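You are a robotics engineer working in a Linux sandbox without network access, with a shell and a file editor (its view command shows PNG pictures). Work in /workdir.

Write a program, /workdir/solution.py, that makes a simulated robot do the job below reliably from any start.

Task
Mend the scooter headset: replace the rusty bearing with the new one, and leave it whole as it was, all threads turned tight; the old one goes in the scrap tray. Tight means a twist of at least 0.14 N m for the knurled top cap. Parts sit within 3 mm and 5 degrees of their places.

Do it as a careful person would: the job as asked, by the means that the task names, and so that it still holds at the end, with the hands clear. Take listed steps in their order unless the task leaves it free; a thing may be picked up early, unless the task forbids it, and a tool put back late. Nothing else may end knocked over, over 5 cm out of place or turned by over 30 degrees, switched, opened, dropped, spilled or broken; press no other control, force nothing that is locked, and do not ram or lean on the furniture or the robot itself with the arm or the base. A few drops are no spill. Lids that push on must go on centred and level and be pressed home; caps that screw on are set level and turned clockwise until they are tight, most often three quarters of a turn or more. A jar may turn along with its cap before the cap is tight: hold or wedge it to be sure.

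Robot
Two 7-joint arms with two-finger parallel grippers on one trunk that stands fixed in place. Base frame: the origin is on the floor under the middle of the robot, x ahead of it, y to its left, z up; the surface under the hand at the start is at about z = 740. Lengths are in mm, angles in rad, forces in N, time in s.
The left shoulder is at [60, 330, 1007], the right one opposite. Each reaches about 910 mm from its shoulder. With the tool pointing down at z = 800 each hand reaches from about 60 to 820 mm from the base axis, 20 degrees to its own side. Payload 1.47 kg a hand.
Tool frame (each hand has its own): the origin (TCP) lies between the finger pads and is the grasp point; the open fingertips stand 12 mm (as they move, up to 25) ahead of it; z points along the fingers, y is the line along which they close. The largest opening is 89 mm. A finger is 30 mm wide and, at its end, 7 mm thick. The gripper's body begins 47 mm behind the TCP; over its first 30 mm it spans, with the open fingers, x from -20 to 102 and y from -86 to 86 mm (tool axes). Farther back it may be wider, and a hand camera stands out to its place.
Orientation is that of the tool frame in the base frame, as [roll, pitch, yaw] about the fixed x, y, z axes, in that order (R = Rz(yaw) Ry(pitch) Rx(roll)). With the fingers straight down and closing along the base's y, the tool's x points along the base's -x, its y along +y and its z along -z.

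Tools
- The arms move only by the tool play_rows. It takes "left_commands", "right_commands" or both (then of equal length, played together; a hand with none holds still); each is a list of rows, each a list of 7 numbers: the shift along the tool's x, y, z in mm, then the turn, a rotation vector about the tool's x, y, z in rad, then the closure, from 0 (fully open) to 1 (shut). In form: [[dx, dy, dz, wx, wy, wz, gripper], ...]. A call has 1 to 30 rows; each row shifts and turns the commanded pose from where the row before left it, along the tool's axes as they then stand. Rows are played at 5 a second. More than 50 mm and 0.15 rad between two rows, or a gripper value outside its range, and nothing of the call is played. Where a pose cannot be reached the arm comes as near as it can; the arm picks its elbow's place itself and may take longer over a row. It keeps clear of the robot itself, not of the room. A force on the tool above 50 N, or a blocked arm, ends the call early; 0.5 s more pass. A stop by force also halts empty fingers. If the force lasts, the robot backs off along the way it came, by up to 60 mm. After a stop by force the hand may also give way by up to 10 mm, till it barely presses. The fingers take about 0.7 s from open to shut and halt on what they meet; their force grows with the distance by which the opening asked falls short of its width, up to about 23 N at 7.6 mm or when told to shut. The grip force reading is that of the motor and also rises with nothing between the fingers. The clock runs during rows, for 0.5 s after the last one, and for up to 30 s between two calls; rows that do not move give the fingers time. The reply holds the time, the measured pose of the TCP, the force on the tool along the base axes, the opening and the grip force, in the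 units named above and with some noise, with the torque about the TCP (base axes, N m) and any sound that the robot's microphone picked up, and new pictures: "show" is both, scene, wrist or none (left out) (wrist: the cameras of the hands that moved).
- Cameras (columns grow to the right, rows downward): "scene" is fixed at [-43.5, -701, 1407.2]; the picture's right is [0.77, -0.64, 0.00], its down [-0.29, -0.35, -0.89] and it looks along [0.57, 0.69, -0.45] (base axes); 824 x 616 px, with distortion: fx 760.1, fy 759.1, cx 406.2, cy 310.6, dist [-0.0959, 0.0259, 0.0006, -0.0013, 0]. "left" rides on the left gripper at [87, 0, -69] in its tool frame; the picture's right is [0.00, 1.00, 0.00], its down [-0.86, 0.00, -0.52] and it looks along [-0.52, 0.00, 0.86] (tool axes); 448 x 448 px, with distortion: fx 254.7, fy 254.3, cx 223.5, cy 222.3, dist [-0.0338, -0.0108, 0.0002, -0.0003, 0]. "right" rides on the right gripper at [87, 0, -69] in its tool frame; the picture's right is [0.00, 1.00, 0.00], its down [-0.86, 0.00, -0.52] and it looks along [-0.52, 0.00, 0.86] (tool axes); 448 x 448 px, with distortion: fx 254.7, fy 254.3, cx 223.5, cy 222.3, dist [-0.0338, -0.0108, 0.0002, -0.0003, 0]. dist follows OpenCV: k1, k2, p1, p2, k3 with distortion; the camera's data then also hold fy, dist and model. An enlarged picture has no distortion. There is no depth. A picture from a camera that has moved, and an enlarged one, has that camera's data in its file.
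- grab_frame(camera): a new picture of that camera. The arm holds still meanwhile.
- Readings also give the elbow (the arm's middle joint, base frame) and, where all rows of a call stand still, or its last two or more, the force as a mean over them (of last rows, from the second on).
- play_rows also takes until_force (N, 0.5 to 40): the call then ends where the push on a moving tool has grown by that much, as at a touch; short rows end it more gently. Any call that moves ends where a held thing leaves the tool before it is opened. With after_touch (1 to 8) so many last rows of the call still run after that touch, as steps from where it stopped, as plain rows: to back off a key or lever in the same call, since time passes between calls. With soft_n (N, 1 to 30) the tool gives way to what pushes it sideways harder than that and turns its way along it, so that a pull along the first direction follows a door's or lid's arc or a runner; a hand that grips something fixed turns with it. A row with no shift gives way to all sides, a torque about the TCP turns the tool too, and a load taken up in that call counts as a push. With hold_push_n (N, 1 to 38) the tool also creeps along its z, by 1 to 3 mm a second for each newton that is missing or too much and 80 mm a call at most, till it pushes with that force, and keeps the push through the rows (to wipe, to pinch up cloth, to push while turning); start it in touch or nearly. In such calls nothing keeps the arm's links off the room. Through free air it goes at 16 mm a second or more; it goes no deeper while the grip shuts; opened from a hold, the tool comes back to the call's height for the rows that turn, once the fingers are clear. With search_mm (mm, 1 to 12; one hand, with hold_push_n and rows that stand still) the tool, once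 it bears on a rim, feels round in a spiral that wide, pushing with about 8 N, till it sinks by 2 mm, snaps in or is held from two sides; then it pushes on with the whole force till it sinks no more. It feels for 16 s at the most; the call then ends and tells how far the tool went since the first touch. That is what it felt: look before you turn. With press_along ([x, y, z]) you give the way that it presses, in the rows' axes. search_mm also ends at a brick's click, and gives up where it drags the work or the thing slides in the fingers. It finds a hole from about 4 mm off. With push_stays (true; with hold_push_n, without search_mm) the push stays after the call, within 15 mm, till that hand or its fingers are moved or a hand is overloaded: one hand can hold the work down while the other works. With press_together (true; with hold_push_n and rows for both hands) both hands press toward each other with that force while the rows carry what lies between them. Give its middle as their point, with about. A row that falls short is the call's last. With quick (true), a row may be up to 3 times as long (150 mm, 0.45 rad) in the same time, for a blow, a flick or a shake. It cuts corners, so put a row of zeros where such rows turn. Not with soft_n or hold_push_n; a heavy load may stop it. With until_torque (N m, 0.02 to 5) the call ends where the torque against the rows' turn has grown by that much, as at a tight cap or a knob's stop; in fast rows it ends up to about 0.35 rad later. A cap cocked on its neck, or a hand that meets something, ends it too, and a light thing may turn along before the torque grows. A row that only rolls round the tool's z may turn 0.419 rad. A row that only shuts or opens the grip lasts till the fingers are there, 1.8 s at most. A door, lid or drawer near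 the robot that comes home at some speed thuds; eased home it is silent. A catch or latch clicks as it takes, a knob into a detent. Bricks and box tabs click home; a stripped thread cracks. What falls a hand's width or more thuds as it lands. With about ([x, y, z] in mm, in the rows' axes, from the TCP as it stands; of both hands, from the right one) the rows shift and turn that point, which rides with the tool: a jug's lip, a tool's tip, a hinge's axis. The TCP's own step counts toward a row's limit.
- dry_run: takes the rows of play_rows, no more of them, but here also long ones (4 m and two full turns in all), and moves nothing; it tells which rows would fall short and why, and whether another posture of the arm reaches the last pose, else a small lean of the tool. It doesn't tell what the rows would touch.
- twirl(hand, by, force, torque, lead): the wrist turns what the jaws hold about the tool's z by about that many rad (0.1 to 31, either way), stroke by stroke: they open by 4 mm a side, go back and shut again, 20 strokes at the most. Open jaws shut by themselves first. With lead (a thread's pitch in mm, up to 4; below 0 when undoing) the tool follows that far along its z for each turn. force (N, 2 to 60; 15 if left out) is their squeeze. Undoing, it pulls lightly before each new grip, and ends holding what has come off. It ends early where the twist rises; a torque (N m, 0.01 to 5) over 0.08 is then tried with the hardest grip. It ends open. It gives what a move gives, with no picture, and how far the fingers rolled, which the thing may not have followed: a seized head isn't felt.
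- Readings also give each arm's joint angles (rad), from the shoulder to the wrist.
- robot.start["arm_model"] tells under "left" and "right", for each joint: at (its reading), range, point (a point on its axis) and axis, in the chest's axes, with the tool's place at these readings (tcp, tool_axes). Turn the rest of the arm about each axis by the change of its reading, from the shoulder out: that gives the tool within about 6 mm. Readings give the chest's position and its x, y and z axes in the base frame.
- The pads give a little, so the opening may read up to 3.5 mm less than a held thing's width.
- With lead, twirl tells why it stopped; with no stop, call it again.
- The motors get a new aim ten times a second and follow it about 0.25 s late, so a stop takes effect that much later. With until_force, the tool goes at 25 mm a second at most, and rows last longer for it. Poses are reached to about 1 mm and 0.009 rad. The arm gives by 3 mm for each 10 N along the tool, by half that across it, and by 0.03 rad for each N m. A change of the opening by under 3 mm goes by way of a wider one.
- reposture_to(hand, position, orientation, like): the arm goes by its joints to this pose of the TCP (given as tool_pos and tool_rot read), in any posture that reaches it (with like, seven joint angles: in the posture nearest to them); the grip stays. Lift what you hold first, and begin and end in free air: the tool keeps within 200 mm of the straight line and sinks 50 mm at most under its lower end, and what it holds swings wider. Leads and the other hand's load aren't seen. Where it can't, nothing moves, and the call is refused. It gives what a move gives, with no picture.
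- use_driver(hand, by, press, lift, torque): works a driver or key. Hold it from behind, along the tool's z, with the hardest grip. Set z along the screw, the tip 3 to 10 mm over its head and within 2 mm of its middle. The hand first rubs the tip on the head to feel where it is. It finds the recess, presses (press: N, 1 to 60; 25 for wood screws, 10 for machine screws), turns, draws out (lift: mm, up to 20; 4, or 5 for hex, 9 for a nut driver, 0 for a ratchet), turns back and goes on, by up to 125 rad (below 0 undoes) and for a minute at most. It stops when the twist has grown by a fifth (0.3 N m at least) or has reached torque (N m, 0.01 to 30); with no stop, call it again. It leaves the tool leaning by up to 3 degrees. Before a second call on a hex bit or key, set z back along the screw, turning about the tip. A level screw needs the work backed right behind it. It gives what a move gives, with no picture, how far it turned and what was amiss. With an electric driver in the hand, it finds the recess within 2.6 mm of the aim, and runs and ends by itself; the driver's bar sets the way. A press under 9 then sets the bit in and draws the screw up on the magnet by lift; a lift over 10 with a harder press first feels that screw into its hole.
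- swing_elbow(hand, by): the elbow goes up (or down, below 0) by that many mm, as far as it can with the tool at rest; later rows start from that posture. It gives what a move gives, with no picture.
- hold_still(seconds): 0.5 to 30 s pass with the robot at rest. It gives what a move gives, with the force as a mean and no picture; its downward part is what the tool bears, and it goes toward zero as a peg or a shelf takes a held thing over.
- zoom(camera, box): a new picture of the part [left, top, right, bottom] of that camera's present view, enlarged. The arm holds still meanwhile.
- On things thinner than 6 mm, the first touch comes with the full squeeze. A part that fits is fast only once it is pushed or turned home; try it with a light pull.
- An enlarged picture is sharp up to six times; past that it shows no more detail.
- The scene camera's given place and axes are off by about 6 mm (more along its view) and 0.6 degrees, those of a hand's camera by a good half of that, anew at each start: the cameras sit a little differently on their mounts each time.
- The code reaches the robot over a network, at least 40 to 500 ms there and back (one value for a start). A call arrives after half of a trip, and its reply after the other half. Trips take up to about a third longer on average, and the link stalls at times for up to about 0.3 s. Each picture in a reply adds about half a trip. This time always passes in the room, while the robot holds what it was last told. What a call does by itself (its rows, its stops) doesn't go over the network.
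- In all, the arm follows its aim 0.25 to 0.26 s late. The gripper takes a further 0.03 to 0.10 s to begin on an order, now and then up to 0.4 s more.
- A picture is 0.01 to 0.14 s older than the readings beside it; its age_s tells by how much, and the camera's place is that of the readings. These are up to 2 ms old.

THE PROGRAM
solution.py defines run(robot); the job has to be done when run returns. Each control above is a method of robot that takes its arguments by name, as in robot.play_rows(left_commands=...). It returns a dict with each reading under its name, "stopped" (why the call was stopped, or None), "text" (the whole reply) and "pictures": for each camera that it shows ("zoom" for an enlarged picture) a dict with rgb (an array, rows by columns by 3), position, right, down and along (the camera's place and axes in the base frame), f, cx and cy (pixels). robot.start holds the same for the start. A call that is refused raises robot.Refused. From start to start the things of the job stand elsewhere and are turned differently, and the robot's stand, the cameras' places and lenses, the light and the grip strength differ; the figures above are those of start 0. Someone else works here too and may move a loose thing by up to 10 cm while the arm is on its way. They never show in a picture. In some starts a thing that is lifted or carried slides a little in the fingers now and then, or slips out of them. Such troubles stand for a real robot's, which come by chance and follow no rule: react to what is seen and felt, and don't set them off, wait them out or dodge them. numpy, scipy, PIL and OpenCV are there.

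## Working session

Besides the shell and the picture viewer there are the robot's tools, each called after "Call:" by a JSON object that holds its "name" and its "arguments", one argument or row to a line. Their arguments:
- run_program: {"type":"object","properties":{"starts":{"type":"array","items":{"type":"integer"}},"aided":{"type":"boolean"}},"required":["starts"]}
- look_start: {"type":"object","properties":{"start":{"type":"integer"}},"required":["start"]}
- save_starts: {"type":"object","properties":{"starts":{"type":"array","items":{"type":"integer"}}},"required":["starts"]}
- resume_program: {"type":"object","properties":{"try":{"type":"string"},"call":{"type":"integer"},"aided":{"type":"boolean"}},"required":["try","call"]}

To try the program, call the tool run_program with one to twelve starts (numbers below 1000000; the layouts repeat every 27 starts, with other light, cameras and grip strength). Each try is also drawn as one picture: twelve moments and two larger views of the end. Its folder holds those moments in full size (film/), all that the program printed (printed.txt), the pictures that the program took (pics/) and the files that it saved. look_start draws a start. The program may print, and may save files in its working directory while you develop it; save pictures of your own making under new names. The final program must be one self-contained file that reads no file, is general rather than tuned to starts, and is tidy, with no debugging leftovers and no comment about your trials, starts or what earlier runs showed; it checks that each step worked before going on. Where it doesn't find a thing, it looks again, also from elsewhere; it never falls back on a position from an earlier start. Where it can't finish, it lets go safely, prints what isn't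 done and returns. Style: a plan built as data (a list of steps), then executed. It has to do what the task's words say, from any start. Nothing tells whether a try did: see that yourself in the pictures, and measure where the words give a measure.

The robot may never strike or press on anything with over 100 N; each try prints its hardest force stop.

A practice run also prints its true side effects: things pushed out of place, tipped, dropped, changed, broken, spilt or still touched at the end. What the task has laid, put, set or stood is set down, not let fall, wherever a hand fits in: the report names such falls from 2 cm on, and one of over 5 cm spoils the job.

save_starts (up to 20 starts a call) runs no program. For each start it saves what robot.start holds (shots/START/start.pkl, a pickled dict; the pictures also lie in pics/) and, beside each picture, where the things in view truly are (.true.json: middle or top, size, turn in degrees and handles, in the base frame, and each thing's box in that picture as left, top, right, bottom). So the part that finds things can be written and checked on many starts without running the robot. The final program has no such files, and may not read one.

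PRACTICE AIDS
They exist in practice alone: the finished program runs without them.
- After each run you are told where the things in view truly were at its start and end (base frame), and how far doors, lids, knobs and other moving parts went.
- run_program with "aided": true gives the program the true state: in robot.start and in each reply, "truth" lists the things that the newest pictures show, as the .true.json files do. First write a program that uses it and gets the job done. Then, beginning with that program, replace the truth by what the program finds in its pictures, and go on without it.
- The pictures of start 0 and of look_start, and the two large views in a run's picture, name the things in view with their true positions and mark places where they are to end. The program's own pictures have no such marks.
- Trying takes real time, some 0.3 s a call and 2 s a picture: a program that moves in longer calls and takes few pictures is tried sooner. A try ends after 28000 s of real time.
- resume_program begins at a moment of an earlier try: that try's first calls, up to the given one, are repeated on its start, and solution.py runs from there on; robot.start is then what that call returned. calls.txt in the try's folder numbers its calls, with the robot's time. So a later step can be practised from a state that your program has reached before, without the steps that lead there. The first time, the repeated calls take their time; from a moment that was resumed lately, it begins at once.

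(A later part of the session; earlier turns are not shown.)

```bash
cd /workdir; wc -l main.py dev.py; cat main.py
```

```text
  871 main.py
   59 dev.py
  930 total
"""Replace the rusty bearing of a scooter headset and put the headset together again.

The right hand does the work. It holds each ring by the lower corners of its pads with the tool
leaning 45 degrees, so that the fingers reach down beside the steerer and the hand's camera looks
straight down through the ring. Lengths are in mm and angles in degrees unless stated otherwise.
"""
import math
from collections import namedtuple

import cv2
import numpy as np
from scipy.optimize import least_squares
from scipy.spatial.transform import Rotation

# ---------------------------------------------------------------- the things of the job

Colour = namedtuple('Colour', 'hue spread saturation value')
ORANGE = Colour(24, 9, (0.74, 2), (0.15, 2))
YELLOW = Colour(42, 8, (0.63, 2), (0.2, 2))
VIOLET = Colour(275, 28, (0.3, 2), (0.1, 2))
NAVY = Colour(219, 20, (0.35, 2), (0.1, 2))
GREEN = Colour(115, 42, (0.25, 2), (0.1, 2))
RED = Colour(1, 11, (0.48, 2), (0.12, 2))
RUST = Colour(20, 12, (0.2, 0.8), (0.04, 0.42))
BLACK = Colour(0, 360, (-1, 0.42), (-1, 0.28))
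STEEL = Colour(0, 360, (-1, 0.26), (0.28, 2))

# seat: height of the part's top over the steerer's top when it is in place
# grip: how far under its top the fingers take it
# band: inner and outer radius of its coloured face
# edges: (radius, height over its top) of the circles seen from above
Part = namedtuple('Part', 'name width height seat grip lean colour band edges')
SPACER_EDGES = ((17.8, 0), (15.25, 0), (14.55, -0.8))
BEARING_EDGES = ((20.75, 0), (19.8, 0), (17.7, 0), (16.55, 0))
CAP = Part('top cap', 38, 26, 15, 9.5, 20, STEEL, (0, 17), ((17.2, 0), (18.7, -1.2)))
CLAMP = Part('bar clamp', 40, 40, 1, 20, 45, ORANGE, (15, 20), ((20.25, 0), (15.6, 0), (14.65, -1)))
PURPLE = Part('purple spacer', 35.4, 9.7, -39, 7.9, 45, VIOLET, (14.7, 17.7), SPACER_EDGES)
GOLD = Part('gold spacer', 35.4, 9.7, -48.7, 7.9, 45, YELLOW, (14.7, 17.7), SPACER_EDGES)
COVER = Part('dust cover', 48, 10.6, -58.4, 9.2, 45, BLACK, (16, 23.5), ((24.2, -4), (14.6, -1)))
BLUE = Part('centring ring', 37, 9, -65, 5, 45, NAVY, (14.7, 18.5), ((18.55, 0), (14.7, 0)))
OLD = Part('rusty bearing', 41.5, 9, -71, 4.8, 45, RUST, (16.6, 20.7), BEARING_EDGES)
NEW = Part('new bearing', 41.5, 9, -71, 5.3, 45, GREEN, (17.7, 19.8), BEARING_EDGES)
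RING = PURPLE
STEERER_EDGES = ((5.6, 0), (12.9, 0), (14.25, -1.3))

THREAD_PITCH = 1.0
TIGHT = 0.14                      # N m
BOARD_DROP = 305                  # the board lies this far under the steerer's top
TRAY_SIZE, TRAY_RIM, TRAY_FLOOR = (100, 130), 25, 4
SUPPORTS = (0, 10, TRAY_FLOOR, -12)   # over the board: itself, bearing stand, tray floor, table
# The scooter as rounded bars: two ends (to its side, to its rear), radius, top over the board.
SCOOTER = (((0, 0), (0, 0), 26, 320), ((0, -45), (0, 45), 26, 115), ((0, 20), (0, 110), 22, 210),
           ((-28, 95), (-28, 380), 24, 110), ((28, 95), (28, 380), 24, 110),
           ((0, 380), (0, 480), 28, 160))

# ---------------------------------------------------------------- the robot

SHOULDER = np.array([60.0, -330.0, 1007.0])
WRIST_BACK = 247                  # from the TCP back to the wrist
EASY_POSTURE = [0.5, 0.1, 0.0, 1.7, 0.8, 1.25, -1.55]
LEFT_REST = dict(position=[261, 220, 1384], orientation=[math.pi, 0, math.pi],
                 like=[0.5, -0.1, 0, 0.7, 0, 2.54, -2.64])
LOOKOUTS = ((400, -150, 1200), (510, -140, 1180), (400, 0, 1200), (480, -300, 1200))
STROKE = 120                      # turn of the cap with one grip
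PLAY = 18                         # the fingers open this much wider than a part

UP = np.array([0.0, 0.0, 1.0])


class Mishap(Exception):
    """A step did not go as meant; it may be tried again."""


class Dropped(Mishap):
    """The held part has left the fingers."""


def unit(heading):
    angle = np.radians(heading)
    return np.stack([np.cos(angle), np.sin(angle), 0 * angle], -1)


def bearing_of(vector):
    return math.degrees(math.atan2(vector[1], vector[0]))


def wrap(angle):
    return (angle + 180) % 360 - 180


def at_height(point, z):
    return np.array([point[0], point[1], z], float)


def apart(a, b):
    return math.hypot(a[0] - b[0], a[1] - b[1])


AROUND = unit(np.arange(0, 360, 5.0))


# ---------------------------------------------------------------- seeing

class View:
    """A picture with its camera, corrected by how the camera really sits on its mount."""

    def __init__(self, picture, mount=np.zeros(6)):
        self.picture = picture
        self.rgb = np.asarray(picture['rgb'], np.float32) / 255
        self.focal = np.array([picture['f'], picture.get('fy', picture['f'])])
        self.middle = np.array([picture['cx'], picture['cy']])
        self.distortion = np.array(picture.get('dist', np.zeros(5)), float)
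        self.given_axes = np.array([picture['right'], picture['down'], picture['along']], float).T
        self.given_position = np.array(picture['position'], float)
        self.position = self.given_position + self.given_axes @ mount[:3]
        self.axes = self.given_axes @ Rotation.from_rotvec(mount[3:]).as_matrix()

    def pixels(self, points):
        local = (points - self.position) @ self.axes
        flat = np.clip(local[..., :2] / np.maximum(local[..., 2:], 1), -1.3, 1.3)
        x, y = flat[..., 0], flat[..., 1]
        k1, k2, p1, p2 = self.distortion[:4]
        r2 = x * x + y * y
        gain = 1 + k1 * r2 + k2 * r2 * r2
        bent = np.stack([x * gain + 2 * p1 * x * y + p2 * (r2 + 2 * x * x),
                         y * gain + 2 * p2 * x * y + p1 * (r2 + 2 * y * y)], -1)
        return bent * self.focal + self.middle

    def ray(self, pixel):
        flat = ((np.array(pixel) - self.middle) / self.focal).reshape(1, 1, 2)
        way = self.axes @ np.append(cv2.undistortPoints(flat, np.eye(3), self.distortion), 1)
        return way / np.linalg.norm(way)

    def sample(self, image, points):
        pixels = self.pixels(points).astype(np.float32)
        values = cv2.remap(image, pixels.reshape(-1, pixels.shape[-2], 2), None, cv2.INTER_LINEAR)
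        return values.reshape(pixels.shape[:-1] + image.shape[2:])

    def likeness(self, colour):
        """How much each pixel has that colour, from 0 to 1."""
        hue, saturation, value = cv2.split(cv2.cvtColor(cv2.blur(self.rgb, (2, 2)), cv2.COLOR_RGB2HSV))
        like = np.clip((colour.spread - np.abs(wrap(hue - colour.hue))) / 5 + 0.5, 0, 1)
        for channel, (low, high) in ((saturation, colour.saturation), (value, colour.value)):
            like *= np.clip(np.minimum(channel - low, high - channel) / 0.08 + 0.5, 0, 1)
        return like

    def ground_plan(self, colour, middle, reach):
        """The likeness laid out on the level plane through middle, 1 mm a cell; and the cells' places."""
        steps = np.arange(-reach, reach + 1.0)
        places = middle + np.stack(np.meshgrid(steps, steps, [0.0]), -1)[:, :, 0]
        return self.sample(self.likeness(colour), places), places

    def contrast(self, centres, radii, half):
        """The step in colour across level circles, in every direction."""
        inner, outer = (self.sample(self.rgb, centres[..., None, :] + r[..., None, None] * AROUND)
                        for r in (radii - half, radii + half))
        return np.linalg.norm(np.sqrt(outer) - np.sqrt(inner), axis=-1)


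def spot_ring(view, part, guess, reach):
    """The place within reach of guess that looks most like the part from above, and its score."""
    plan, places = view.ground_plan(part.colour, guess, reach + 32)
    radius = np.hypot(*np.mgrid[-32:33, -32:33])
    face = (radius >= part.band[0]) & (radius <= part.band[1])
    outside = (radius > part.width / 2 + 3) & (radius < part.width / 2 + 7)
    bore = radius < part.band[0] - 4
    kernel = face / face.sum() - outside / outside.sum() - bore / max(bore.sum(), 1)
    score = cv2.filter2D(plan, -1, kernel.astype(np.float32))[32:-32, 32:-32]
    best = np.unravel_index(np.argmax(score), score.shape)
    return places[32:-32, 32:-32][best], float(score[best])


def fit_circles(view, guess, edges, span, depth):
    """The top centre of a level part with these edges, and the share of them that is seen.

    It is sought within span of guess sideways and within depth along the line of sight.
    """
    steps = np.arange(-span, span + 0.01, 0.5)
    sight = (guess - view.position) / (guess - view.position)[2]
    grid = guess + np.stack(np.meshgrid(steps, steps, [0.0]), -1).reshape(-1, 3)
    grid = (grid[:, None] + np.arange(-depth, depth + 0.01, 2.0)[:, None] * sight).reshape(-1, 3)
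    score = sum(np.minimum(view.contrast(grid + height * UP, np.array(radius), 0.4), 0.15).mean(-1)
                for radius, height in edges)
    centre = grid[np.argmax(score)]
    radii, heights = np.repeat(np.array(edges, float), len(AROUND), axis=0).T

    def misses(top):
        hits = view.position + rays * ((top[2] + heights - view.position[2]) / rays[:, 2])[:, None]
        return np.linalg.norm(hits[:, :2] - top[:2], axis=1) - radii

    for window in (0.7, 0.5):
        offsets = np.arange(-window, window + 0.01, 0.05)
        profile = np.hstack([view.contrast(centre + height * UP, radius + offsets, 0.3)
                             for radius, height in edges])
        peak = profile.max(0)
        crest = np.maximum(profile - 0.7 * peak, 0) + 1e-9
        found = radii + offsets @ crest / crest.sum(0)
        rays = centre + heights[:, None] * UP + found[:, None] * np.tile(AROUND, (len(edges), 1)) - view.position
        weights = np.clip(peak / 0.1, 0, 1) * (peak > np.maximum(profile[0], profile[-1]))
        centre = least_squares(lambda top: np.append(weights * misses(top), (top[2] - guess[2]) / (3 * depth + 0.1)),
                               centre, loss='soft_l1', f_scale=0.08).x
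    return centre, float(np.mean((weights > 0.4) & (np.abs(misses(centre)) < 0.25)))


def solve_mount(views, centres):
    """The camera's seat that makes one fixed point of its sightings; the point; the worst miss."""
    seen = [(centre - view.position) @ view.axes for view, centre in zip(views, centres)]

    def misses(x):
        turn = Rotation.from_rotvec(x[3:6]).as_matrix()
        rows = [x[:3] / 3, x[3:6] / 0.004]
        for view, local in zip(views, seen):
            miss = ((x[6:] - view.given_position) @ view.given_axes - x[:3]) @ turn - local
            sight = local / np.linalg.norm(local)
            rows.append((miss - 0.85 * sight * (miss @ sight)) / 0.15)
        return np.concatenate(rows)

    answer = least_squares(misses, np.append(np.zeros(6), centres[0]), x_scale='jac')
    return answer.x[:6], answer.x[6:], 0.15 * np.abs(answer.fun[6:]).max()


def clamp_ray(view):
    """The line of sight to the largest orange patch, or None."""
    count, _, stats, middles = cv2.connectedComponentsWithStats((view.likeness(ORANGE) > 0.5).astype(np.uint8))
    if count < 2 or stats[1:, cv2.CC_STAT_AREA].max() < 60:
        return None
    return view.position, view.ray(middles[1 + np.argmax(stats[1:, cv2.CC_STAT_AREA])])


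def crossing(first, second):
    """Where two lines come nearest, and how near."""
    (a, u), (b, v) = first, second
    s, t = np.linalg.lstsq(np.stack([u, -v], 1), b - a, rcond=None)[0]
    return (a + s * u + b + t * v) / 2, np.linalg.norm(a + s * u - b - t * v)


def lug_heading(view, top):
    """The way in which the clamp's two lugs point."""
    ways = unit(np.arange(0, 360, 0.25))
    points = top - 3 * UP + np.linspace(25, 30, 6)[:, None, None] * ways
    orange = (view.sample(view.likeness(ORANGE._replace(spread=13, saturation=(0.62, 2))), points) > 0.5).mean(0) > 0.5
    rough = bearing_of(orange @ ways)
    turns = wrap(np.arange(0, 360, 0.25) - rough)
    turns = turns[orange & (np.abs(turns) < 35)]
    if len(turns) < 60 or not 28 < np.ptp(turns) < 55:
        raise Mishap("the clamp's lugs are not to be seen")
    return wrap(rough + (turns.min() + turns.max()) / 2)


def tray_corners(view, guess, reach):
    """The corners of the tray's rim, or None unless its whole outline is seen."""
    plan, places = view.ground_plan(RED, guess, reach)
    mask = cv2.morphologyEx((plan > 0.5).astype(np.uint8), cv2.MORPH_OPEN, np.ones((3, 3)))
    count, labels, stats, _ = cv2.connectedComponentsWithStats(mask)
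    large = [label for label in range(1, count) if stats[label, cv2.CC_STAT_AREA] > 400]
    if not large:
        return None
    box = cv2.minAreaRect(places[np.isin(labels, large)][:, :2].astype(np.float32))
    if np.abs(np.sort(box[1]) - TRAY_SIZE).max() > 16:
        return None
    return np.array([at_height(corner, guess[2]) for corner in cv2.boxPoints(box)])


# ---------------------------------------------------------------- moving

def fingertip(opening):
    """How far the fingertips stand ahead of the TCP; they swing on links as they close."""
    return math.sqrt(55 ** 2 - (opening / 2 - 9) ** 2) - 29.94


def pinch(part):
    """The point of the pads that takes the part, in the tool's frame."""
    return np.array([-15.0 if part.lean > 30 else -12.0, 0.0, fingertip(part.width)])


def tool_pose(part, point, heading):
    """The pose that has the pinch at point, with the fingers leaning toward heading."""
    axes = Rotation.from_euler('ZY', [heading, -part.lean], degrees=True).as_matrix() @ np.diag([1.0, -1.0, -1.0])
    return point - axes @ pinch(part), axes


def hand_outline(opening):
    """Balls (x, y, z, radius) in the tool's frame that cover the fingers, the body and the wrist."""
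    half, tip = opening / 2, fingertip(opening)
    one_side = [(-12, half + 4, tip - 4, 5), (0, half + 4, tip - 4, 5), (12, half + 4, tip - 4, 5),
                (-8, half + 9, tip - 25, 9), (0, half + 16, -30, 18), (10, 55, -62, 30)]
    return np.array(one_side + [(x, -y, z, r) for x, y, z, r in one_side]
                    + [(80, 0, -75, 40), (0, 0, -120, 45), (0, 0, -180, 45), (0, 0, -WRIST_BACK, 60)])


def clearance(balls, bars):
    """The least room between balls that come straight down to their places and bars (a, b, radius, top)."""
    room = 100.0
    for a, b, radius, top in bars:
        along = (b - a)[:2]
        offsets = balls[:, :2] - a[:2]
        nearest = np.clip(offsets @ along / (along @ along + 1e-9), 0, 1)[:, None] * along
        sideways = np.maximum(np.linalg.norm(offsets - nearest, axis=1) - radius, 0)
        room = min(room, (np.hypot(sideways, np.maximum(balls[:, 2] - top, 0)) - balls[:, 3]).min())
    return room


class Hand:
    """The right hand with its camera."""

    def __init__(self, robot):
        self.robot = robot
        self.state = robot.start
        self.closure = 0.0
        self.load = None
        self.mount = np.zeros(6)
        self.lens = View(robot.start['pictures']['right'])
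        self.eye = (self.lens.position - self.position) @ self.axes
        self.eye_axes = self.axes.T @ self.lens.axes

    @property
    def position(self):
        return np.array(self.state['right_tool_pos'], float)
< truncated lines 323-551 >
...at(part), 85).picture)
        mount, centre = hand.mount, self.seat(part)
        for span, depth in ((9, 10), (1, 2)):
            views = [View(picture, mount) for picture in pictures]
            fits = [fit_circles(view, centre, part.edges, span, depth) for view in views]
            mount, centre, miss = solve_mount(views, [fit[0] for fit in fits])
        if miss > 0.9 or min(fit[1] for fit in fits) < 0.25:
            raise Mishap(f'the views of the {part.name} do not agree')
        hand.mount, self.top = mount, centre - part.seat * UP

    def clamp_heading(self):
        self.travel(RING, self.top + 40 * UP, 90 if self.rear is None else self.front)
        return lug_heading(self.hand.look_at(self.seat(CLAMP), 90), self.seat(CLAMP))

    def overlook(self):
        """Yields wide pictures of the board from several places."""
        for side, back in ((110, 60), (130, -70), (130, 250), (20, 130), (-70, 250)):
            self.travel(RING, self.beside_scooter(side, back, BOARD_DROP + 60), self.front)
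            yield self.hand.look()

    def find_tray(self):
        for view in self.overlook():
            corners = tray_corners(view, self.beside_scooter(70, 0, TRAY_RIM), 450)
            if corners is not None:
                self.tray = corners
                return
        raise Mishap('the scrap tray is not to be seen')

    def search(self, part):
        """Finds roughly where a loose part lies."""
        for view in self.overlook():
            guess, score = spot_ring(view, part, self.beside_scooter(70, 80, part.height + 4), 520)
            if score > 0.08:
                guess, score = spot_ring(self.hand.look_at(guess, 150), part, guess, 40)
                if score > 0.4:
                    self.lying[part] = guess
                    return
        raise Mishap(f'the {part.name} is not to be seen')

    def locate(self, part):
        """Hovers over a loose part and measures its place; gives the heading from which to take it."""
        for _ in range(5):
            if self.lying.get(part) is None:
                self.search(part)
            guess = self.lying[part]
            heading = self.front if part is CLAMP else self.approach(part, guess)[0]
            self.travel(part, at_height(guess, max(guess[2] + 20, self.board + 55)), heading)
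            view = self.hand.look_at(guess, 100)
            rough, score = spot_ring(view, part, guess, 25)
            if score < 0.4:
                rough, score = spot_ring(self.hand.look(), part, guess, 150)
                self.lying[part] = rough if score > 0.3 else None
                continue
            top, share = fit_circles(view, rough, part.edges, 2.5, 14)
            level = min((self.board + support + part.height for support in SUPPORTS), key=lambda z: abs(z - top[2]))
            if abs(level - top[2]) < 3:
                top = view.position + (top - view.position) * (level - view.position[2]) / (top - view.position)[2]
            self.lying[part] = top
            if share > 0.4 and apart(top, guess) < 8:
                return heading
        raise Mishap(f'the {part.name} cannot be made out')

    def shows_on_top(self, part):
        """Whether the part's colour is seen at its seat."""
        self.travel(RING, self.top + 50 * unit(self.front + 180) + 30 * UP, self.front)
        view = self.hand.look_at(self.seat(part), 100)
        near_side = unit(self.rear + np.arange(-60, 61, 5.0))
        face = self.seat(part) + np.linspace(part.band[0] + 0.7, part.band[1] - 0.7, 4)[:, None, None] * near_side
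        return view.sample(view.likeness(part.colour), face).mean() > 0.45

    def see_in_hand(self, part):
        """Measures how the part sits in the fingers."""
        hand = self.hand
        expected = hand.point(part) + part.grip * UP
        view = hand.look_at(expected, 85)
        top, share = fit_circles(view, expected, part.edges, 6, 8)
        if share < 0.3:
            raise Mishap(f'the {part.name} does not sit right in the fingers')
        self.offset = (top - hand.point(part)) @ hand.axes
        return view

    def held_top(self, part):
        return self.hand.point(part) + self.hand.axes @ self.offset

    def held_pose(self, part, top, heading):
        """The pose that has the held part's top centre at top."""
        position, axes = tool_pose(part, top, heading)
        return position - axes @ self.offset, axes

    # ------------------------------------------------------------ taking and leaving parts

    def close_on(self, part, top, heading):
        """Comes down round the part with open fingers and takes hold of it."""
        hand = self.hand
        hand.set_opening(part.width + PLAY)
        for rise in (0, 0.8):
            pose = tool_pose(part, top + (rise - part.grip) * UP, heading)
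            if hand.move(pose, step=10, until_force=8):
                hand.shift(25 * UP)
                raise Mishap(f'something is in the way of the fingers at the {part.name}')
            hand.trim(pose)
            if hand.grasp(part):
                return
            hand.set_opening(part.width + PLAY)
        hand.shift(25 * UP)
        raise Mishap(f'the fingers did not close on the {part.name}')

    def pull_off(self, part):
        hand = self.hand
        heading = self.clamp_heading() + 180 if part is CLAMP else self.front
        if not self.shows_on_top(part):
            raise Mishap(f'the {part.name} is not on top of the stack')
        above = self.top + 25 * UP
        self.travel(part, above, heading)
        hand.trim(tool_pose(part, above, heading))
        self.close_on(part, self.seat(part), heading)
        clear = tool_pose(part, self.top + (part.height - part.grip + 12) * UP, heading)
        for force in (8, 10, 12, 14):
            if not hand.move(clear, step=5, until_force=force):
                self.stack.remove(part)
                return
        hand.set_opening(part.width + PLAY)
        raise Mishap(f'the {part.name} sticks on the steerer')

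    def pick_up(self, part):
        self.hand.set_opening(part.width + PLAY)
        heading = self.locate(part)
        self.close_on(part, self.lying[part], heading)
        del self.lying[part]
        self.hand.shift(25 * UP, step=10)

    def take(self, part):
        """Gets the part into the hand from wherever it is."""
        if self.hand.load is not part:
            if part not in self.stack:
                self.pick_up(part)
            elif part is CAP:
                self.unscrew_cap()
            else:
                self.pull_off(part)
        self.see_in_hand(part)

    def set_down(self, part, top, heading, play=PLAY):
        """Lowers the held part till it stands, lets go and rises."""
        hand = self.hand
        self.see_in_hand(part)
        hand.move(self.held_pose(part, top + 30 * UP, heading))
        touched = hand.move(self.held_pose(part, top - 6 * UP, heading), step=3, until_force=2.5)
        if not touched or abs(self.held_top(part)[2] - top[2]) > 4:
            hand.shift(30 * UP)
            raise Mishap(f'the {part.name} did not come to stand where it should')
        self.lying[part] = at_height(self.held_top(part), top[2])
        hand.set_opening(part.width + play)
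        hand.shift(45 * UP, step=15)

    def put_aside(self, part):
        self.take(part)
        top = self.free_spot(part)
        self.travel(part, top + 60 * UP, self.front)
        self.set_down(part, top, self.front)
        if spot_ring(self.hand.look_at(top, 100), part, top, 15)[1] < 0.4:
            raise Mishap(f'the {part.name} is not where it was set down')

    def scrap(self, part):
        hand = self.hand
        self.take(part)
        for _ in range(4):
            top = at_height(self.tray.mean(0), self.board + TRAY_FLOOR + part.height)
            heading = self.approach(part, top)[0]
            self.travel(part, top + 75 * UP, heading)
            corners = tray_corners(hand.look(), self.tray.mean(0), 200)
            if corners is None:
                self.find_tray()
                continue
            self.tray = corners
            if apart(corners.mean(0), top) < 12:
                break
        else:
            raise Mishap('the scrap tray cannot be made out')
        top = at_height(self.tray.mean(0), top[2])
        self.set_down(part, top, heading, play=12)
        found, share = fit_circles(hand.look_at(top, 100), top, part.edges, 8, 4)
        if share < 0.3:
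            raise Mishap(f'the {part.name} is not seen in the tray')

    def thread_on(self, part, heading):
        """Lowers the held part over the steerer, or the cap into it, till it is seated."""
        hand = self.hand
        mouth = self.top + part.height * UP
        entered = 4 if part is CAP else 5
        for _ in range(3):
            hand.move(self.held_pose(part, mouth + 6 * UP, heading))
            view = self.see_in_hand(part)
            if part is CLAMP:
                heading = hand.heading + wrap(self.rear - lug_heading(view, self.held_top(part)))
            pose = self.held_pose(part, mouth + 3 * UP, heading)
            hand.move(pose)
            hand.trim(pose, 0.25)
            hand.move(self.held_pose(part, mouth - 9 * UP, heading), step=2, until_force=3.5)
            if self.held_top(part)[2] < mouth[2] - entered:
                break
        else:
            hand.shift(15 * UP)
            raise Mishap(f'the {part.name} does not go on')
        if part is CAP:
            return
        for force in (6, 7, 8, 9, 10, 12):
            hand.move(self.held_pose(part, self.seat(part) - 3 * UP, heading), step=4, until_force=force)
            if self.held_top(part)[2] < self.seat(part)[2] + 1.8:
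                return
        raise Mishap(f'the {part.name} does not go down to its seat')

    def fit(self, part):
        hand = self.hand
        self.take(part)
        heading = self.cap_heading(STROKE / 2) if part is CAP else self.front
        self.travel(part, at_height(self.top, self.carry_height(part)), heading)
        self.thread_on(part, heading)
        self.stack.append(part)
        if part is CAP:
            return
        hand.set_opening(part.width + PLAY)
        hand.move((hand.position + (self.top[2] + 30 - hand.point(part)[2]) * UP, hand.axes), step=20)
        if not self.shows_on_top(part):
            raise Mishap(f'the {part.name} is not seen at its seat')

    # ------------------------------------------------------------ the cap

    def arc(self, height, start, end, pitch=THREAD_PITCH):
        """Poses that turn about the steerer from one heading to another, following the thread."""
        shares = np.linspace(0, 1, math.ceil(abs(end - start) / 7.9) + 1)[1:]
        return [tool_pose(CAP, at_height(self.top, height + pitch * (end - start) / 360 * share),
                          start + (end - start) * share) for share in shares]

    def regrip_cap(self, height, heading):
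        hand = self.hand
        hand.set_opening(CAP.width + PLAY)
        pose = tool_pose(CAP, at_height(self.top, height), heading)
        hand.move(*self.arc(height + 1, hand.heading, heading, 0), pose)
        hand.trim(pose, 0.5)
        if not hand.grasp(CAP):
            raise Mishap('the fingers did not close on the top cap')

    def unscrew_cap(self):
        hand = self.hand
        start, end = self.cap_heading(-STROKE / 2), self.cap_heading(STROKE / 2)
        height = self.seat(CAP)[2] - CAP.grip
        hand.set_opening(CAP.width + PLAY)
        self.travel(CAP, self.seat(CAP) + 12 * UP, self.cap_heading(0))
        hand.move(tool_pose(CAP, at_height(self.top, height + 1), self.cap_heading(0)), step=10, until_force=8)
        for stroke in range(30):
            self.regrip_cap(height + min(stroke * THREAD_PITCH * STROKE / 360, 4.5), start)
            hand.move(*self.arc(hand.point(CAP)[2], start, end))
            if not hand.shift(20 * UP, step=2, until_force=5 + max(0, hand.force[2])):
                self.stack.remove(CAP)
                return
        hand.set_opening(CAP.width + PLAY)
        raise Mishap('the top cap does not come off')

    def tighten_cap(self):
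        hand = self.hand
        start, end = self.cap_heading(STROKE / 2), self.cap_heading(-STROKE / 2)
        lowest = self.seat(CAP)[2] - CAP.grip
        height = hand.point(CAP)[2] - 0.5
        for _ in range(24):
            if hand.move(*self.arc(height, hand.heading, end), until_torque=0.12):
                break
            height = max(height - THREAD_PITCH * STROKE / 360, lowest)
            self.regrip_cap(height, start)
        else:
            raise Mishap('the top cap does not get tight')
        self.regrip_cap(lowest, start)
        slack = hand.twist
        for _ in range(15):
            hand.move(*self.arc(lowest, hand.heading, hand.heading - 3))
            if hand.twist - slack > 2.2 * TIGHT:
                break
        twist = hand.twist - slack
        hand.set_opening(CAP.width + PLAY)
        hand.move(*self.arc(lowest + 1, hand.heading, self.cap_heading(0), 0))
        hand.shift(30 * UP)
        if twist < 1.3 * TIGHT:
            raise Mishap('the top cap is not tight')

    def check_headset(self):
        if abs(wrap(self.clamp_heading() - self.rear)) > 3.5:
            raise Mishap('the bar clamp has turned')
        top, share = fit_circles(self.hand.look_at(self.seat(CAP), 85), self.seat(CAP), CAP.edges, 3, 8)
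        if share < 0.3 or top[2] > self.seat(CAP)[2] + 3:
            raise Mishap('the top cap does not sit down on the clamp')

    def withdraw(self):
        self.travel(RING, self.beside_scooter(130, 120, BOARD_DROP + 130), self.front)
        self.hand.set_opening(89)


# ---------------------------------------------------------------- the plan

Step = namedtuple('Step', 'words action things')
UPPER_RINGS = (CLAMP, PURPLE, GOLD, COVER, BLUE)
PLAN = [
    Step('move the left arm out of the way', Job.rest_left_arm, ()),
    Step('find the headset', Job.find_headset, ()),
    Step('find the scrap tray', Job.find_tray, ()),
    Step('find the new bearing', Job.search, (NEW,)),
    Step('unscrew the top cap and put it aside', Job.put_aside, (CAP,)),
    Step('measure the open headset', Job.calibrate, (CLAMP,)),
    *[Step(f'take off the {part.name}', Job.put_aside, (part,)) for part in UPPER_RINGS],
    Step('put the rusty bearing in the scrap tray', Job.scrap, (OLD,)),
    *[Step(f'fit the {part.name}', Job.fit, (part,)) for part in (NEW, *reversed(UPPER_RINGS), CAP)],
    Step('screw the top cap tight', Job.tighten_cap, ()),
    Step('check the headset', Job.check_headset, ()),
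    Step('take the hand away', Job.withdraw, ()),
]


def run(robot):
    job = Job(robot)
    for number, step in enumerate(PLAN):
        try:
            step.action(job, *step.things)
        except (Mishap, robot.Refused) as trouble:
            print(f'Could not {step.words}: {trouble}.')
            return
    print('The headset is mended.')
```

```bash
cd /workdir; cat dev.py; cat shots.py; cat ik.py; ls; ls runs
```

```text
# ================= development harness =================
import pickle, sys, traceback, time
SHOTS, LOG, TRUTH = [], [], {}
def _callers():
    f = sys._getframe(2); out = []
    while f is not None:
        n = f.f_code.co_name
        if isinstance(f.f_locals.get('self'), Job):
            p = f.f_locals.get('part'); out.append(n + (':' + p.name.split()[0] if isinstance(p, Part) else ''))
        f = f.f_back
    return '<'.join(out[:2])
def r1(v): return np.round(np.array(v, float), 1).tolist()
class Spy:
    def __init__(s, robot): s.r = robot; s.start = robot.start; s.Refused = robot.Refused; s.n = 0; s.t = 0; s.state = robot.start
    def __getattr__(s, name):
        fn = getattr(s.r, name)
        def call(**kw):
            s.n += 1; who = _callers(); r = fn(**kw)
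            for t in r.get('truth') or []: TRUTH[t['name']] = t
            if 'right_tool_pos' in r:
                s.state = r; s.t = r['t']; h = JOB[0].hand if JOB else None
                R = Rotation.from_euler('xyz', r['right_tool_rot']).as_matrix()
                extra = [l[:160] for l in r['text'].split('\n') if not l.startswith(('left_', 'right_', 'chest', 't:', 'right joints allow', 'left joints allow', 'truth'))]
                LOG.append(f"{s.n} t{s.t} {who} {name if name != 'play_rows' else len(kw['right_commands'])} { {k: round(v, 2) for k, v in kw.items() if k.startswith(('until', 'hold', 'soft'))} or ''} p{r['right_tool_pos']} h{bearing_of(R[:, 1]) + 90:.1f} w{r['right_grip_width']} F{r.get('right_mean force', r['right_ft_force'])} T{r['right_wrist_torque'][2]} q{np.round(r['right_joint angles'], 2).tolist()} {extra or ''}")
            for k, p in (r.get('pictures') or {}).items():
                q = dict(p); q['rgb'] = cv2.imencode('.png', p['rgb'])[1]
                SHOTS.append(dict(tag=who, n=s.n, pic=q, pos=s.state['right_tool_pos'], rot=s.state['right_tool_rot'], truth=r.get('truth'), mount=JOB[0].hand.mount.copy(), top=JOB[0].top))
                LOG.append(f"{s.n} PIC {len(SHOTS) - 1} {who}")
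            return r
        return call
JOB = []
def _spy(name, fmt):
    fn = globals()[name]
    def wrapped(*a):
        out = fn(*a); LOG.append(f'      {name} {fmt(a, out)}'); return out
    globals()[name] = wrapped
_spy('fit_circles', lambda a, o: f'{np.round(o[0], 2).tolist()} d{r1(o[0] - a[1])} share {o[1]:.2f}')
_spy('spot_ring', lambda a, o: f'{a[1].name} {r1(o[0])} d{r1(o[0] - a[2])} score {o[1]:.2f}')
_spy('solve_mount', lambda a, o: f'{np.round(o[0][:3], 2)} {np.round(np.degrees(o[0][3:]), 2)} {np.round(o[1], 2)} miss {o[2]:.2f}')
_spy('lug_heading', lambda a, o: f'{o:.1f}')
_spy('tray_corners', lambda a, o: None if o is None else f'{r1(o.mean(0))} {r1([apart(o[0], o[1]), apart(o[1], o[2])])}')
_init = Job.__init__
def _job_init(self, robot): _init(self, robot); JOB.append(self)
Job.__init__ = _job_init
_minit = Mishap.__init__
def _mishap(self, *a):
    _minit(self, *a); n = JOB[0].robot.n
    LOG.append(f'!!! {a[0]}'); print(f'  ! call {n} t{JOB[0].robot.t} {_callers()}: {a[0][:90]}')
Mishap.__init__ = _mishap
_run = run
def run(robot):
    spy = Spy(robot)
    try: _run(spy)
    except Exception: print(traceback.format_exc()[-900:])
    finally:
        print('calls', spy.n, 'pics', len(SHOTS), 't', spy.t)
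        open('log.txt', 'w').write('\n'.join(LOG) + '\n'); pickle.dump(SHOTS, open('shots.pkl', 'wb'))
# notes (mm)
board top 752; steerer top 1057; cap 1046-1072 (head 14, D38, pitch 1, free after ~3.5 turns), clamp 1018-1058 D40 lugs -y,
purple 1008.5-1018 D36, gold 998.7-1008.5, cover 988-999 D48, blue 983-992 D37, bearing 977-986 D42; new bearing on stand foot 762; tray floor 756, rim 777, 130x100
right arm does all, tool(heading,45) camera up, sharp pad corner at tool (-15,0,tip(w)); left wall ~Y0+530 (left forearm bulges ~130)
opening only w+12 gives a harmless 'held thing left the tool' stop later; w+18 fine
main.py = program, dev.py = debug harness; cat both > solution.py for tests
import sys, pickle, glob, cv2
from PIL import Image, ImageDraw
def sheet(items,out,cols=5,size=380):
    rows=(len(items)+cols-1)//cols
    W=Image.new('RGB',(cols*size,rows*size))
    for n,(t,a) in enumerate(items):
        im=Image.fromarray(a); im=im.resize((size,int(size*im.height/im.width)),Image.LANCZOS); ImageDraw.Draw(im).text((3,3),t,fill=(255,255,0))
        W.paste(im,((n%cols)*size,(n//cols)*size))
    W.save(out)
def load(run):
    S=pickle.load(open(f'runs/{run}/shots.pkl','rb'))
    for s in S:
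        if s['pic']['rgb'].ndim<3: s['pic']['rgb']=cv2.imdecode(s['pic']['rgb'],1)
    return S
if __name__=='__main__':
    S=load(sys.argv[1])
    if len(sys.argv)==2: print([(i,s['tag'][:24]) for i,s in enumerate(S)])
    else:
        idx=eval(sys.argv[2]); sheet([(f"{i} {S[i]['tag']}",S[i]['pic']['rgb']) for i in idx],'view/a.png',*(map(int,sys.argv[3:])))
import numpy as np, math
from scipy.spatial.transform import Rotation as Rot
from geo import load, fk
M=load(0)['arm_model']['right']
def tool_axes(h, lean): return Rot.from_euler('ZY', [h, -lean], degrees=True).as_matrix() @ np.diag([1.0, -1.0, -1.0])
def pose(g,h,lean):
    R=tool_axes(h,lean); return np.array(g,float)-R@[-15 if lean>30 else 0,0,23],R
def solve(q,p,R,n=8,bias=None,k=0.0):
    q=np.array(q,float)
    for i in range(n):
        t,A,P,X=fk(M,q)
        e=np.r_[(p-t)/1000,Rot.from_matrix(R@A.T).as_rotvec()*0.3]
        J=np.vstack([np.cross(X,t-P).T/1000,X.T*0.3])
        Ji=J.T@np.linalg.inv(J@J.T+1e-5*np.eye(6))
        dq=Ji@e
        if bias is not None: dq+=k*(np.eye(7)-np.linalg.pinv(J)@J)@(np.array(bias)-q)
        q+=dq*min(1,0.3/ (np.abs(dq).max()+1e-9))
        if np.linalg.norm(e)<2e-4 and bias is None: break
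    return q,np.linalg.norm(e)
def path(q,poses,**kw):
    p0,R0=fk(M,q)[:2]; Q=[]
    for p,R in poses:
        rv=Rot.from_matrix(R0.T@R).as_rotvec(); n=max(1,math.ceil(max(np.linalg.norm(p-p0)/20,np.linalg.norm(rv)/0.07)))
        for i in range(1,n+1):
            q,e=solve(q,p0+(p-p0)*i/n,R0@Rot.from_rotvec(rv*i/n).as_matrix(),**kw); Q.append(np.r_[q,e])
        p0,R0=p,R
    return q,np.array(Q)
if __name__=='__main__':
    np.set_printoptions(precision=2,suppress=True,linewidth=150)
    rad=lambda p: math.degrees(math.atan2(p[1]+330,p[0]-60))
    for s,X,Y,v0 in ((3,621,-34,130),(1,521,-34,130),(9,471,16,190)):
        q=load(s)['right_joint angles']; r=rad((X,Y))
        q,_=path(q,[pose((X-110,Y-60,1187),90,45),pose((X,Y,1107),90,45),pose((X,Y,1107),0,45),pose((X,Y,1097),0,12),pose((X,Y,1097),90,12)]); print(s,q)
        for k in range(11):
            q,_=path(q,[pose((X,Y,1062),r-70,12),pose((X,Y,1062),r,12),pose((X,Y,1062),r+70,12)]+[pose((X,Y,1062),r,12)]*(k<10))
        print('  after strokes',q)
        for i in range(6):
            L=12 if i==0 else 45
            if i: q,_=path(q,[pose((X,Y,1090),90,45)]); print('   top',q)
            g=(X-150,Y-v0-58*i); h=min(90,rad(g)+55) if s!=3 else 90
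            q,_=path(q,[pose((*g,1090),h,L),pose((*g,815),h,L)]); print('  put',i,q)
            q,_=path(q,[pose((*g,815),h,45),pose((*g,1097),h,45)])
dev.py
geo.py
ik.py
lib0.py
main.py
mont.py
mounts.pkl
pics
proto.py
runs
shots
shots.py
solution.py
start0
summ.py
t1.py
t2.py
t3.py
t4.py
t5.py
t6.py
t7.py
view
vis.py
003_start0
004_start0
005_start0
006_start0
007_start0
008_start0
009_start0
010_start3
011_start3
012_start3
013_start1
013_start11
013_start15
013_start18
013_start20
013_start25
013_start5
013_start9
014_start3
014_start9
```

```bash
cd /workdir; sed -n 300,560p main.py
```

```text
    return room


class Hand:
    """The right hand with its camera."""

    def __init__(self, robot):
        self.robot = robot
        self.state = robot.start
        self.closure = 0.0
        self.load = None
        self.mount = np.zeros(6)
        self.lens = View(robot.start['pictures']['right'])
        self.eye = (self.lens.position - self.position) @ self.axes
        self.eye_axes = self.axes.T @ self.lens.axes

    @property
    def position(self):
        return np.array(self.state['right_tool_pos'], float)

    @property
    def axes(self):
        return Rotation.from_euler('xyz', self.state['right_tool_rot']).as_matrix()

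    @property
    def heading(self):
        return bearing_of(self.axes[:, 1]) + 90

    @property
    def force(self):
        return np.array(self.state.get('right_mean force', self.state['right_ft_force']), float)

    @property
    def twist(self):
        return self.state['right_wrist_torque'][2]

    @property
    def opening(self):
        return self.state['right_grip_width']

    def point(self, part):
        return self.position + self.axes @ pinch(part)

    def rows_through(self, poses, step):
        rows, (position, axes) = [], (self.position, self.axes)
        for next_position, next_axes in poses:
            shift, turn = next_position - position, Rotation.from_matrix(axes.T @ next_axes).as_rotvec()
            count = max(1, math.ceil(max(np.linalg.norm(shift) / step, np.linalg.norm(turn) / 0.14)))
            for i in range(count):
                now = axes @ Rotation.from_rotvec(turn * i / count).as_matrix()
                rows.append([*(shift @ now / count).tolist(), *(turn / count).tolist(), self.closure])
            position, axes = next_position, next_axes
        return rows

    def still(self, count):
        return [[0, 0, 0, 0, 0, 0, self.closure]] * count

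    def play(self, rows, **limit):
        """Plays the rows and tells why they stopped, if they did."""
        for first in range(0, len(rows), 30):
            self.state = self.robot.play_rows(right_commands=rows[first:first + 30], **limit)
            stopped = self.state['stopped']
            if self.load and (self.opening < self.load.width - 8 or 'left the tool' in (stopped or '')):
                raise Dropped(f'the {self.load.name} slipped out of the fingers')
            if stopped:
                return stopped
        return None

    def move(self, *poses, step=40, **limit):
        """Goes through the poses and comes to rest; True if the limit on force or twist ended that."""
        stopped = self.play(self.rows_through(poses, step) + self.still(2), **limit)
        if stopped and 'left the tool' in stopped:
            return self.move(*poses, step=step, **limit)
        if stopped:
            self.play(self.still(2))
            if not limit or 'asked' not in stopped:
                raise Mishap(f'the arm was stopped ({stopped})')
        elif np.linalg.norm(self.position - poses[-1][0]) > 8:
            raise Mishap('the arm fell short of its aim')
        return bool(stopped)

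    def shift(self, by, **options):
        return self.move((self.position + by, self.axes), **options)

    def trim(self, pose, within=0.35):
        for _ in range(3):
            if np.linalg.norm(self.position - pose[0]) > within:
                self.move(pose)

    def set_opening(self, opening):
        self.load = None
        self.closure = float(np.clip(1 - opening / 89, 0, 1))
        self.play(self.still(3))

    def grasp(self, part):
        """Shuts the fingers; True if they halt at the part's width."""
        self.set_opening(0)
        if -3.5 < self.opening - part.width < 2:
            self.load = part
        return self.load is part

    def unwind(self, pose):
        """Goes to the pose by the joints, ending in an easy posture."""
        orientation = Rotation.from_matrix(pose[1]).as_euler('xyz')
        self.state = self.robot.reposture_to(hand='right', position=pose[0].tolist(),
                                             orientation=orientation.tolist(), like=EASY_POSTURE)
        self.play(self.still(2))

    def look(self):
        return View(self.robot.grab_frame(camera='right')['pictures']['right'], self.mount)

    def look_at(self, point, size):
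        """An enlarged picture that spans about size around point."""
        self.lens.position, self.lens.axes = self.position + self.axes @ self.eye, self.axes @ self.eye_axes
        edge = min(self.lens.rgb.shape[:2])
        half = np.clip(self.lens.focal[0] * size / 2 / np.linalg.norm(point - self.lens.position), edge / 12, edge / 2)
        middle = np.clip(self.lens.pixels(point), half, edge - half)
        box = [int(value) for value in (*(middle - half), *(middle + half))]
        return View(self.robot.zoom(camera='right', box=box)['pictures']['zoom'], self.mount)


# ---------------------------------------------------------------- the job

class Job:
    def __init__(self, robot):
        self.robot = robot
        self.hand = Hand(robot)
        self.top = None           # middle of the steerer's top
        self.rear = None          # heading from the headset to the rear wheel, and of the clamp's lugs
        self.tray = None          # corners of its rim
        self.stack = [OLD, BLUE, COVER, GOLD, PURPLE, CLAMP, CAP]
        self.lying = {}           # top centres of the loose parts, None where one is lost
        self.offset = None        # from the pinch to the held part's top centre, in the tool's frame

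    # ------------------------------------------------------------ places and ways

    @property
    def board(self):
        return self.top[2] - BOARD_DROP

    @property
    def front(self):
        return wrap(self.rear + 180)

    def seat(self, part):
        return self.top + part.seat * UP

    def beside_scooter(self, side, back, height=0):
        return at_height(self.top + side * unit(self.rear - 90) + back * unit(self.rear), self.board + height)

    def obstacles(self, but):
        bars = [(self.beside_scooter(*a), self.beside_scooter(*b), radius, self.board + top)
                for a, b, radius, top in SCOOTER]
        if self.tray is not None:
            bars += [(a, b, 1, a[2]) for a, b in zip(self.tray, np.roll(self.tray, 1, axis=0))]
        for part, top in self.lying.items():
            if part is not but and top is not None:
                bars.append((top, top, 33 if part is CLAMP else part.width / 2, top[2]))
        return bars

    def approach(self, part, top, headings=range(-90, 111, 5)):
        """The best heading from which to hold the part with its top at that place, and its cost."""
        bars, outline = self.obstacles(part), hand_outline(part.width + PLAY)
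        options = []
        for heading in headings:
            position, axes = tool_pose(part, top - part.grip * UP, heading)
            wrist = position - WRIST_BACK * axes[:, 2] - SHOULDER
            reach, skew = math.hypot(*wrist[:2]), wrap(heading - bearing_of(wrist))
            stretch = math.hypot(reach, wrist[2] + self.carry_height(part) - top[2] + part.grip)
            room = clearance(np.column_stack([position + outline[:, :3] @ axes.T, outline[:, 3]]), bars)
            easy_reach = 470 if part is CAP else 330
            cost = (0.3 * abs(heading - self.front) + 3 * max(0, heading - self.front) + 1.5 * max(0, 30 - abs(skew))
                    + max(0, easy_reach - reach) + 3 * max(0, stretch - 680) + 4 * max(0, abs(skew) - 125)
                    + 6 * max(0, 12 - room) + 100 * max(0, -room))
            options.append((cost, heading))
        cost, heading = min(options)
        return heading, cost

    def free_spot(self, part):
        """Where on the board to leave the part: clear of everything and easy to reach."""
        options = []
        for back in range(-290, 470, 10):
            top = self.beside_scooter(150, back, part.height)
            disc = np.array([[*at_height(top, self.board), part.width / 2]])
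            in_tray = self.tray is not None and apart(top, self.tray.mean(0)) < 80
            if not in_tray and clearance(disc, self.obstacles(part)) > (35 if part in (CAP, CLAMP) else 20):
                options.append((self.approach(part, top, [self.front])[1] + 0.05 * abs(back - 100), back))
        if not options:
            raise Mishap(f'there is no room for the {part.name}')
        return self.beside_scooter(150, min(options)[1], part.height)

    def carry_height(self, part):
        """Height of the pinch at which the part passes over the headset."""
        over = CAP.seat if CAP in self.stack else 0
        return self.top[2] + over + 14 + max(part.height - part.grip, 12)

    def travel(self, part, point, heading):
        """Takes the pinch to point: up, over the headset if the way is long, and down."""
        hand = self.hand
        here = hand.point(part)
        short = apart(here, point) < 25 and abs(wrap(heading - hand.heading)) < 20
        height = max(here[2], point[2]) if short else max(self.carry_height(part), point[2])
        raised = (hand.position + max(height - here[2], 0) * UP, hand.axes)
        hand.move(raised, tool_pose(part, at_height(point, height), heading), tool_pose(part, point, heading))

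    def cap_heading(self, turn):
        return bearing_of(self.top - SHOULDER) + turn

    # ------------------------------------------------------------ looking round

    def rest_left_arm(self):
        self.hand.state = self.robot.reposture_to(hand='left', **LEFT_REST)
        if np.linalg.norm(np.subtract(self.hand.state['left_tool_pos'], LEFT_REST['position'])) > 30:
            raise Mishap('the left arm is not out of the way')

    def find_headset(self):
        hand, rays = self.hand, []
        hand.unwind(tool_pose(RING, np.array(LOOKOUTS[0], float), 90))
        for lookout in LOOKOUTS:
            hand.move(tool_pose(RING, np.array(lookout, float), 90))
            ray = clamp_ray(hand.look())
            if ray is None:
                continue
            clamps = [point for point, gap in (crossing(ray, other) for other in rays) if gap < 15]
            if clamps:
                break
            rays.append(ray)
        else:
            raise Mishap('the headset is not to be seen')
        guess = clamps[0] + (CAP.seat + CLAMP.height / 2 - 5) * UP
        hand.move(tool_pose(RING, guess + 65 * UP, 90))
        view = hand.look_at(guess, 130)
        guess, score = spot_ring(view, CAP, guess, 35)
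        guess, share = fit_circles(view, guess, CAP.edges, 2.5, 24)
        if score < 0.4 or share < 0.3:
            raise Mishap('the top cap is not to be seen')
        self.top = guess - CAP.seat * UP
        self.calibrate(CAP)
        self.rear = self.clamp_heading()

    def calibrate(self, part):
        """Looks at the topmost part from all sides, to learn its place and the camera's seat."""
        hand, pictures = self.hand, []
        self.travel(RING, self.seat(part) + 40 * UP, self.cap_heading(0))
        for hold, heading in ((RING, self.cap_heading(-65)), (CAP, self.cap_heading(-50)),
                              (CAP, self.cap_heading(50)), (RING, self.cap_heading(0)), (RING, 90)):
            hand.move(tool_pose(hold, self.seat(part) + (22 if hold is RING else 16) * UP, heading))
            pictures.append(hand.look_at(self.seat(part), 85).picture)
        mount, centre = hand.mount, self.seat(part)
        for span, depth in ((9, 10), (1, 2)):
            views = [View(picture, mount) for picture in pictures]
            fits = [fit_circles(view, centre, part.edges, span, depth) for view in views]
            mount, centre, miss = solve_mount(views, [fit[0] for fit in fits])
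        if miss > 0.9 or min(fit[1] for fit in fits) < 0.25:
            raise Mishap(f'the views of the {part.name} do not agree')
        hand.mount, self.top = mount, centre - part.seat * UP

    def clamp_heading(self):
        self.travel(RING, self.top + 40 * UP, 90 if self.rear is None else self.front)
        return lug_heading(self.hand.look_at(self.seat(CLAMP), 90), self.seat(CLAMP))
```

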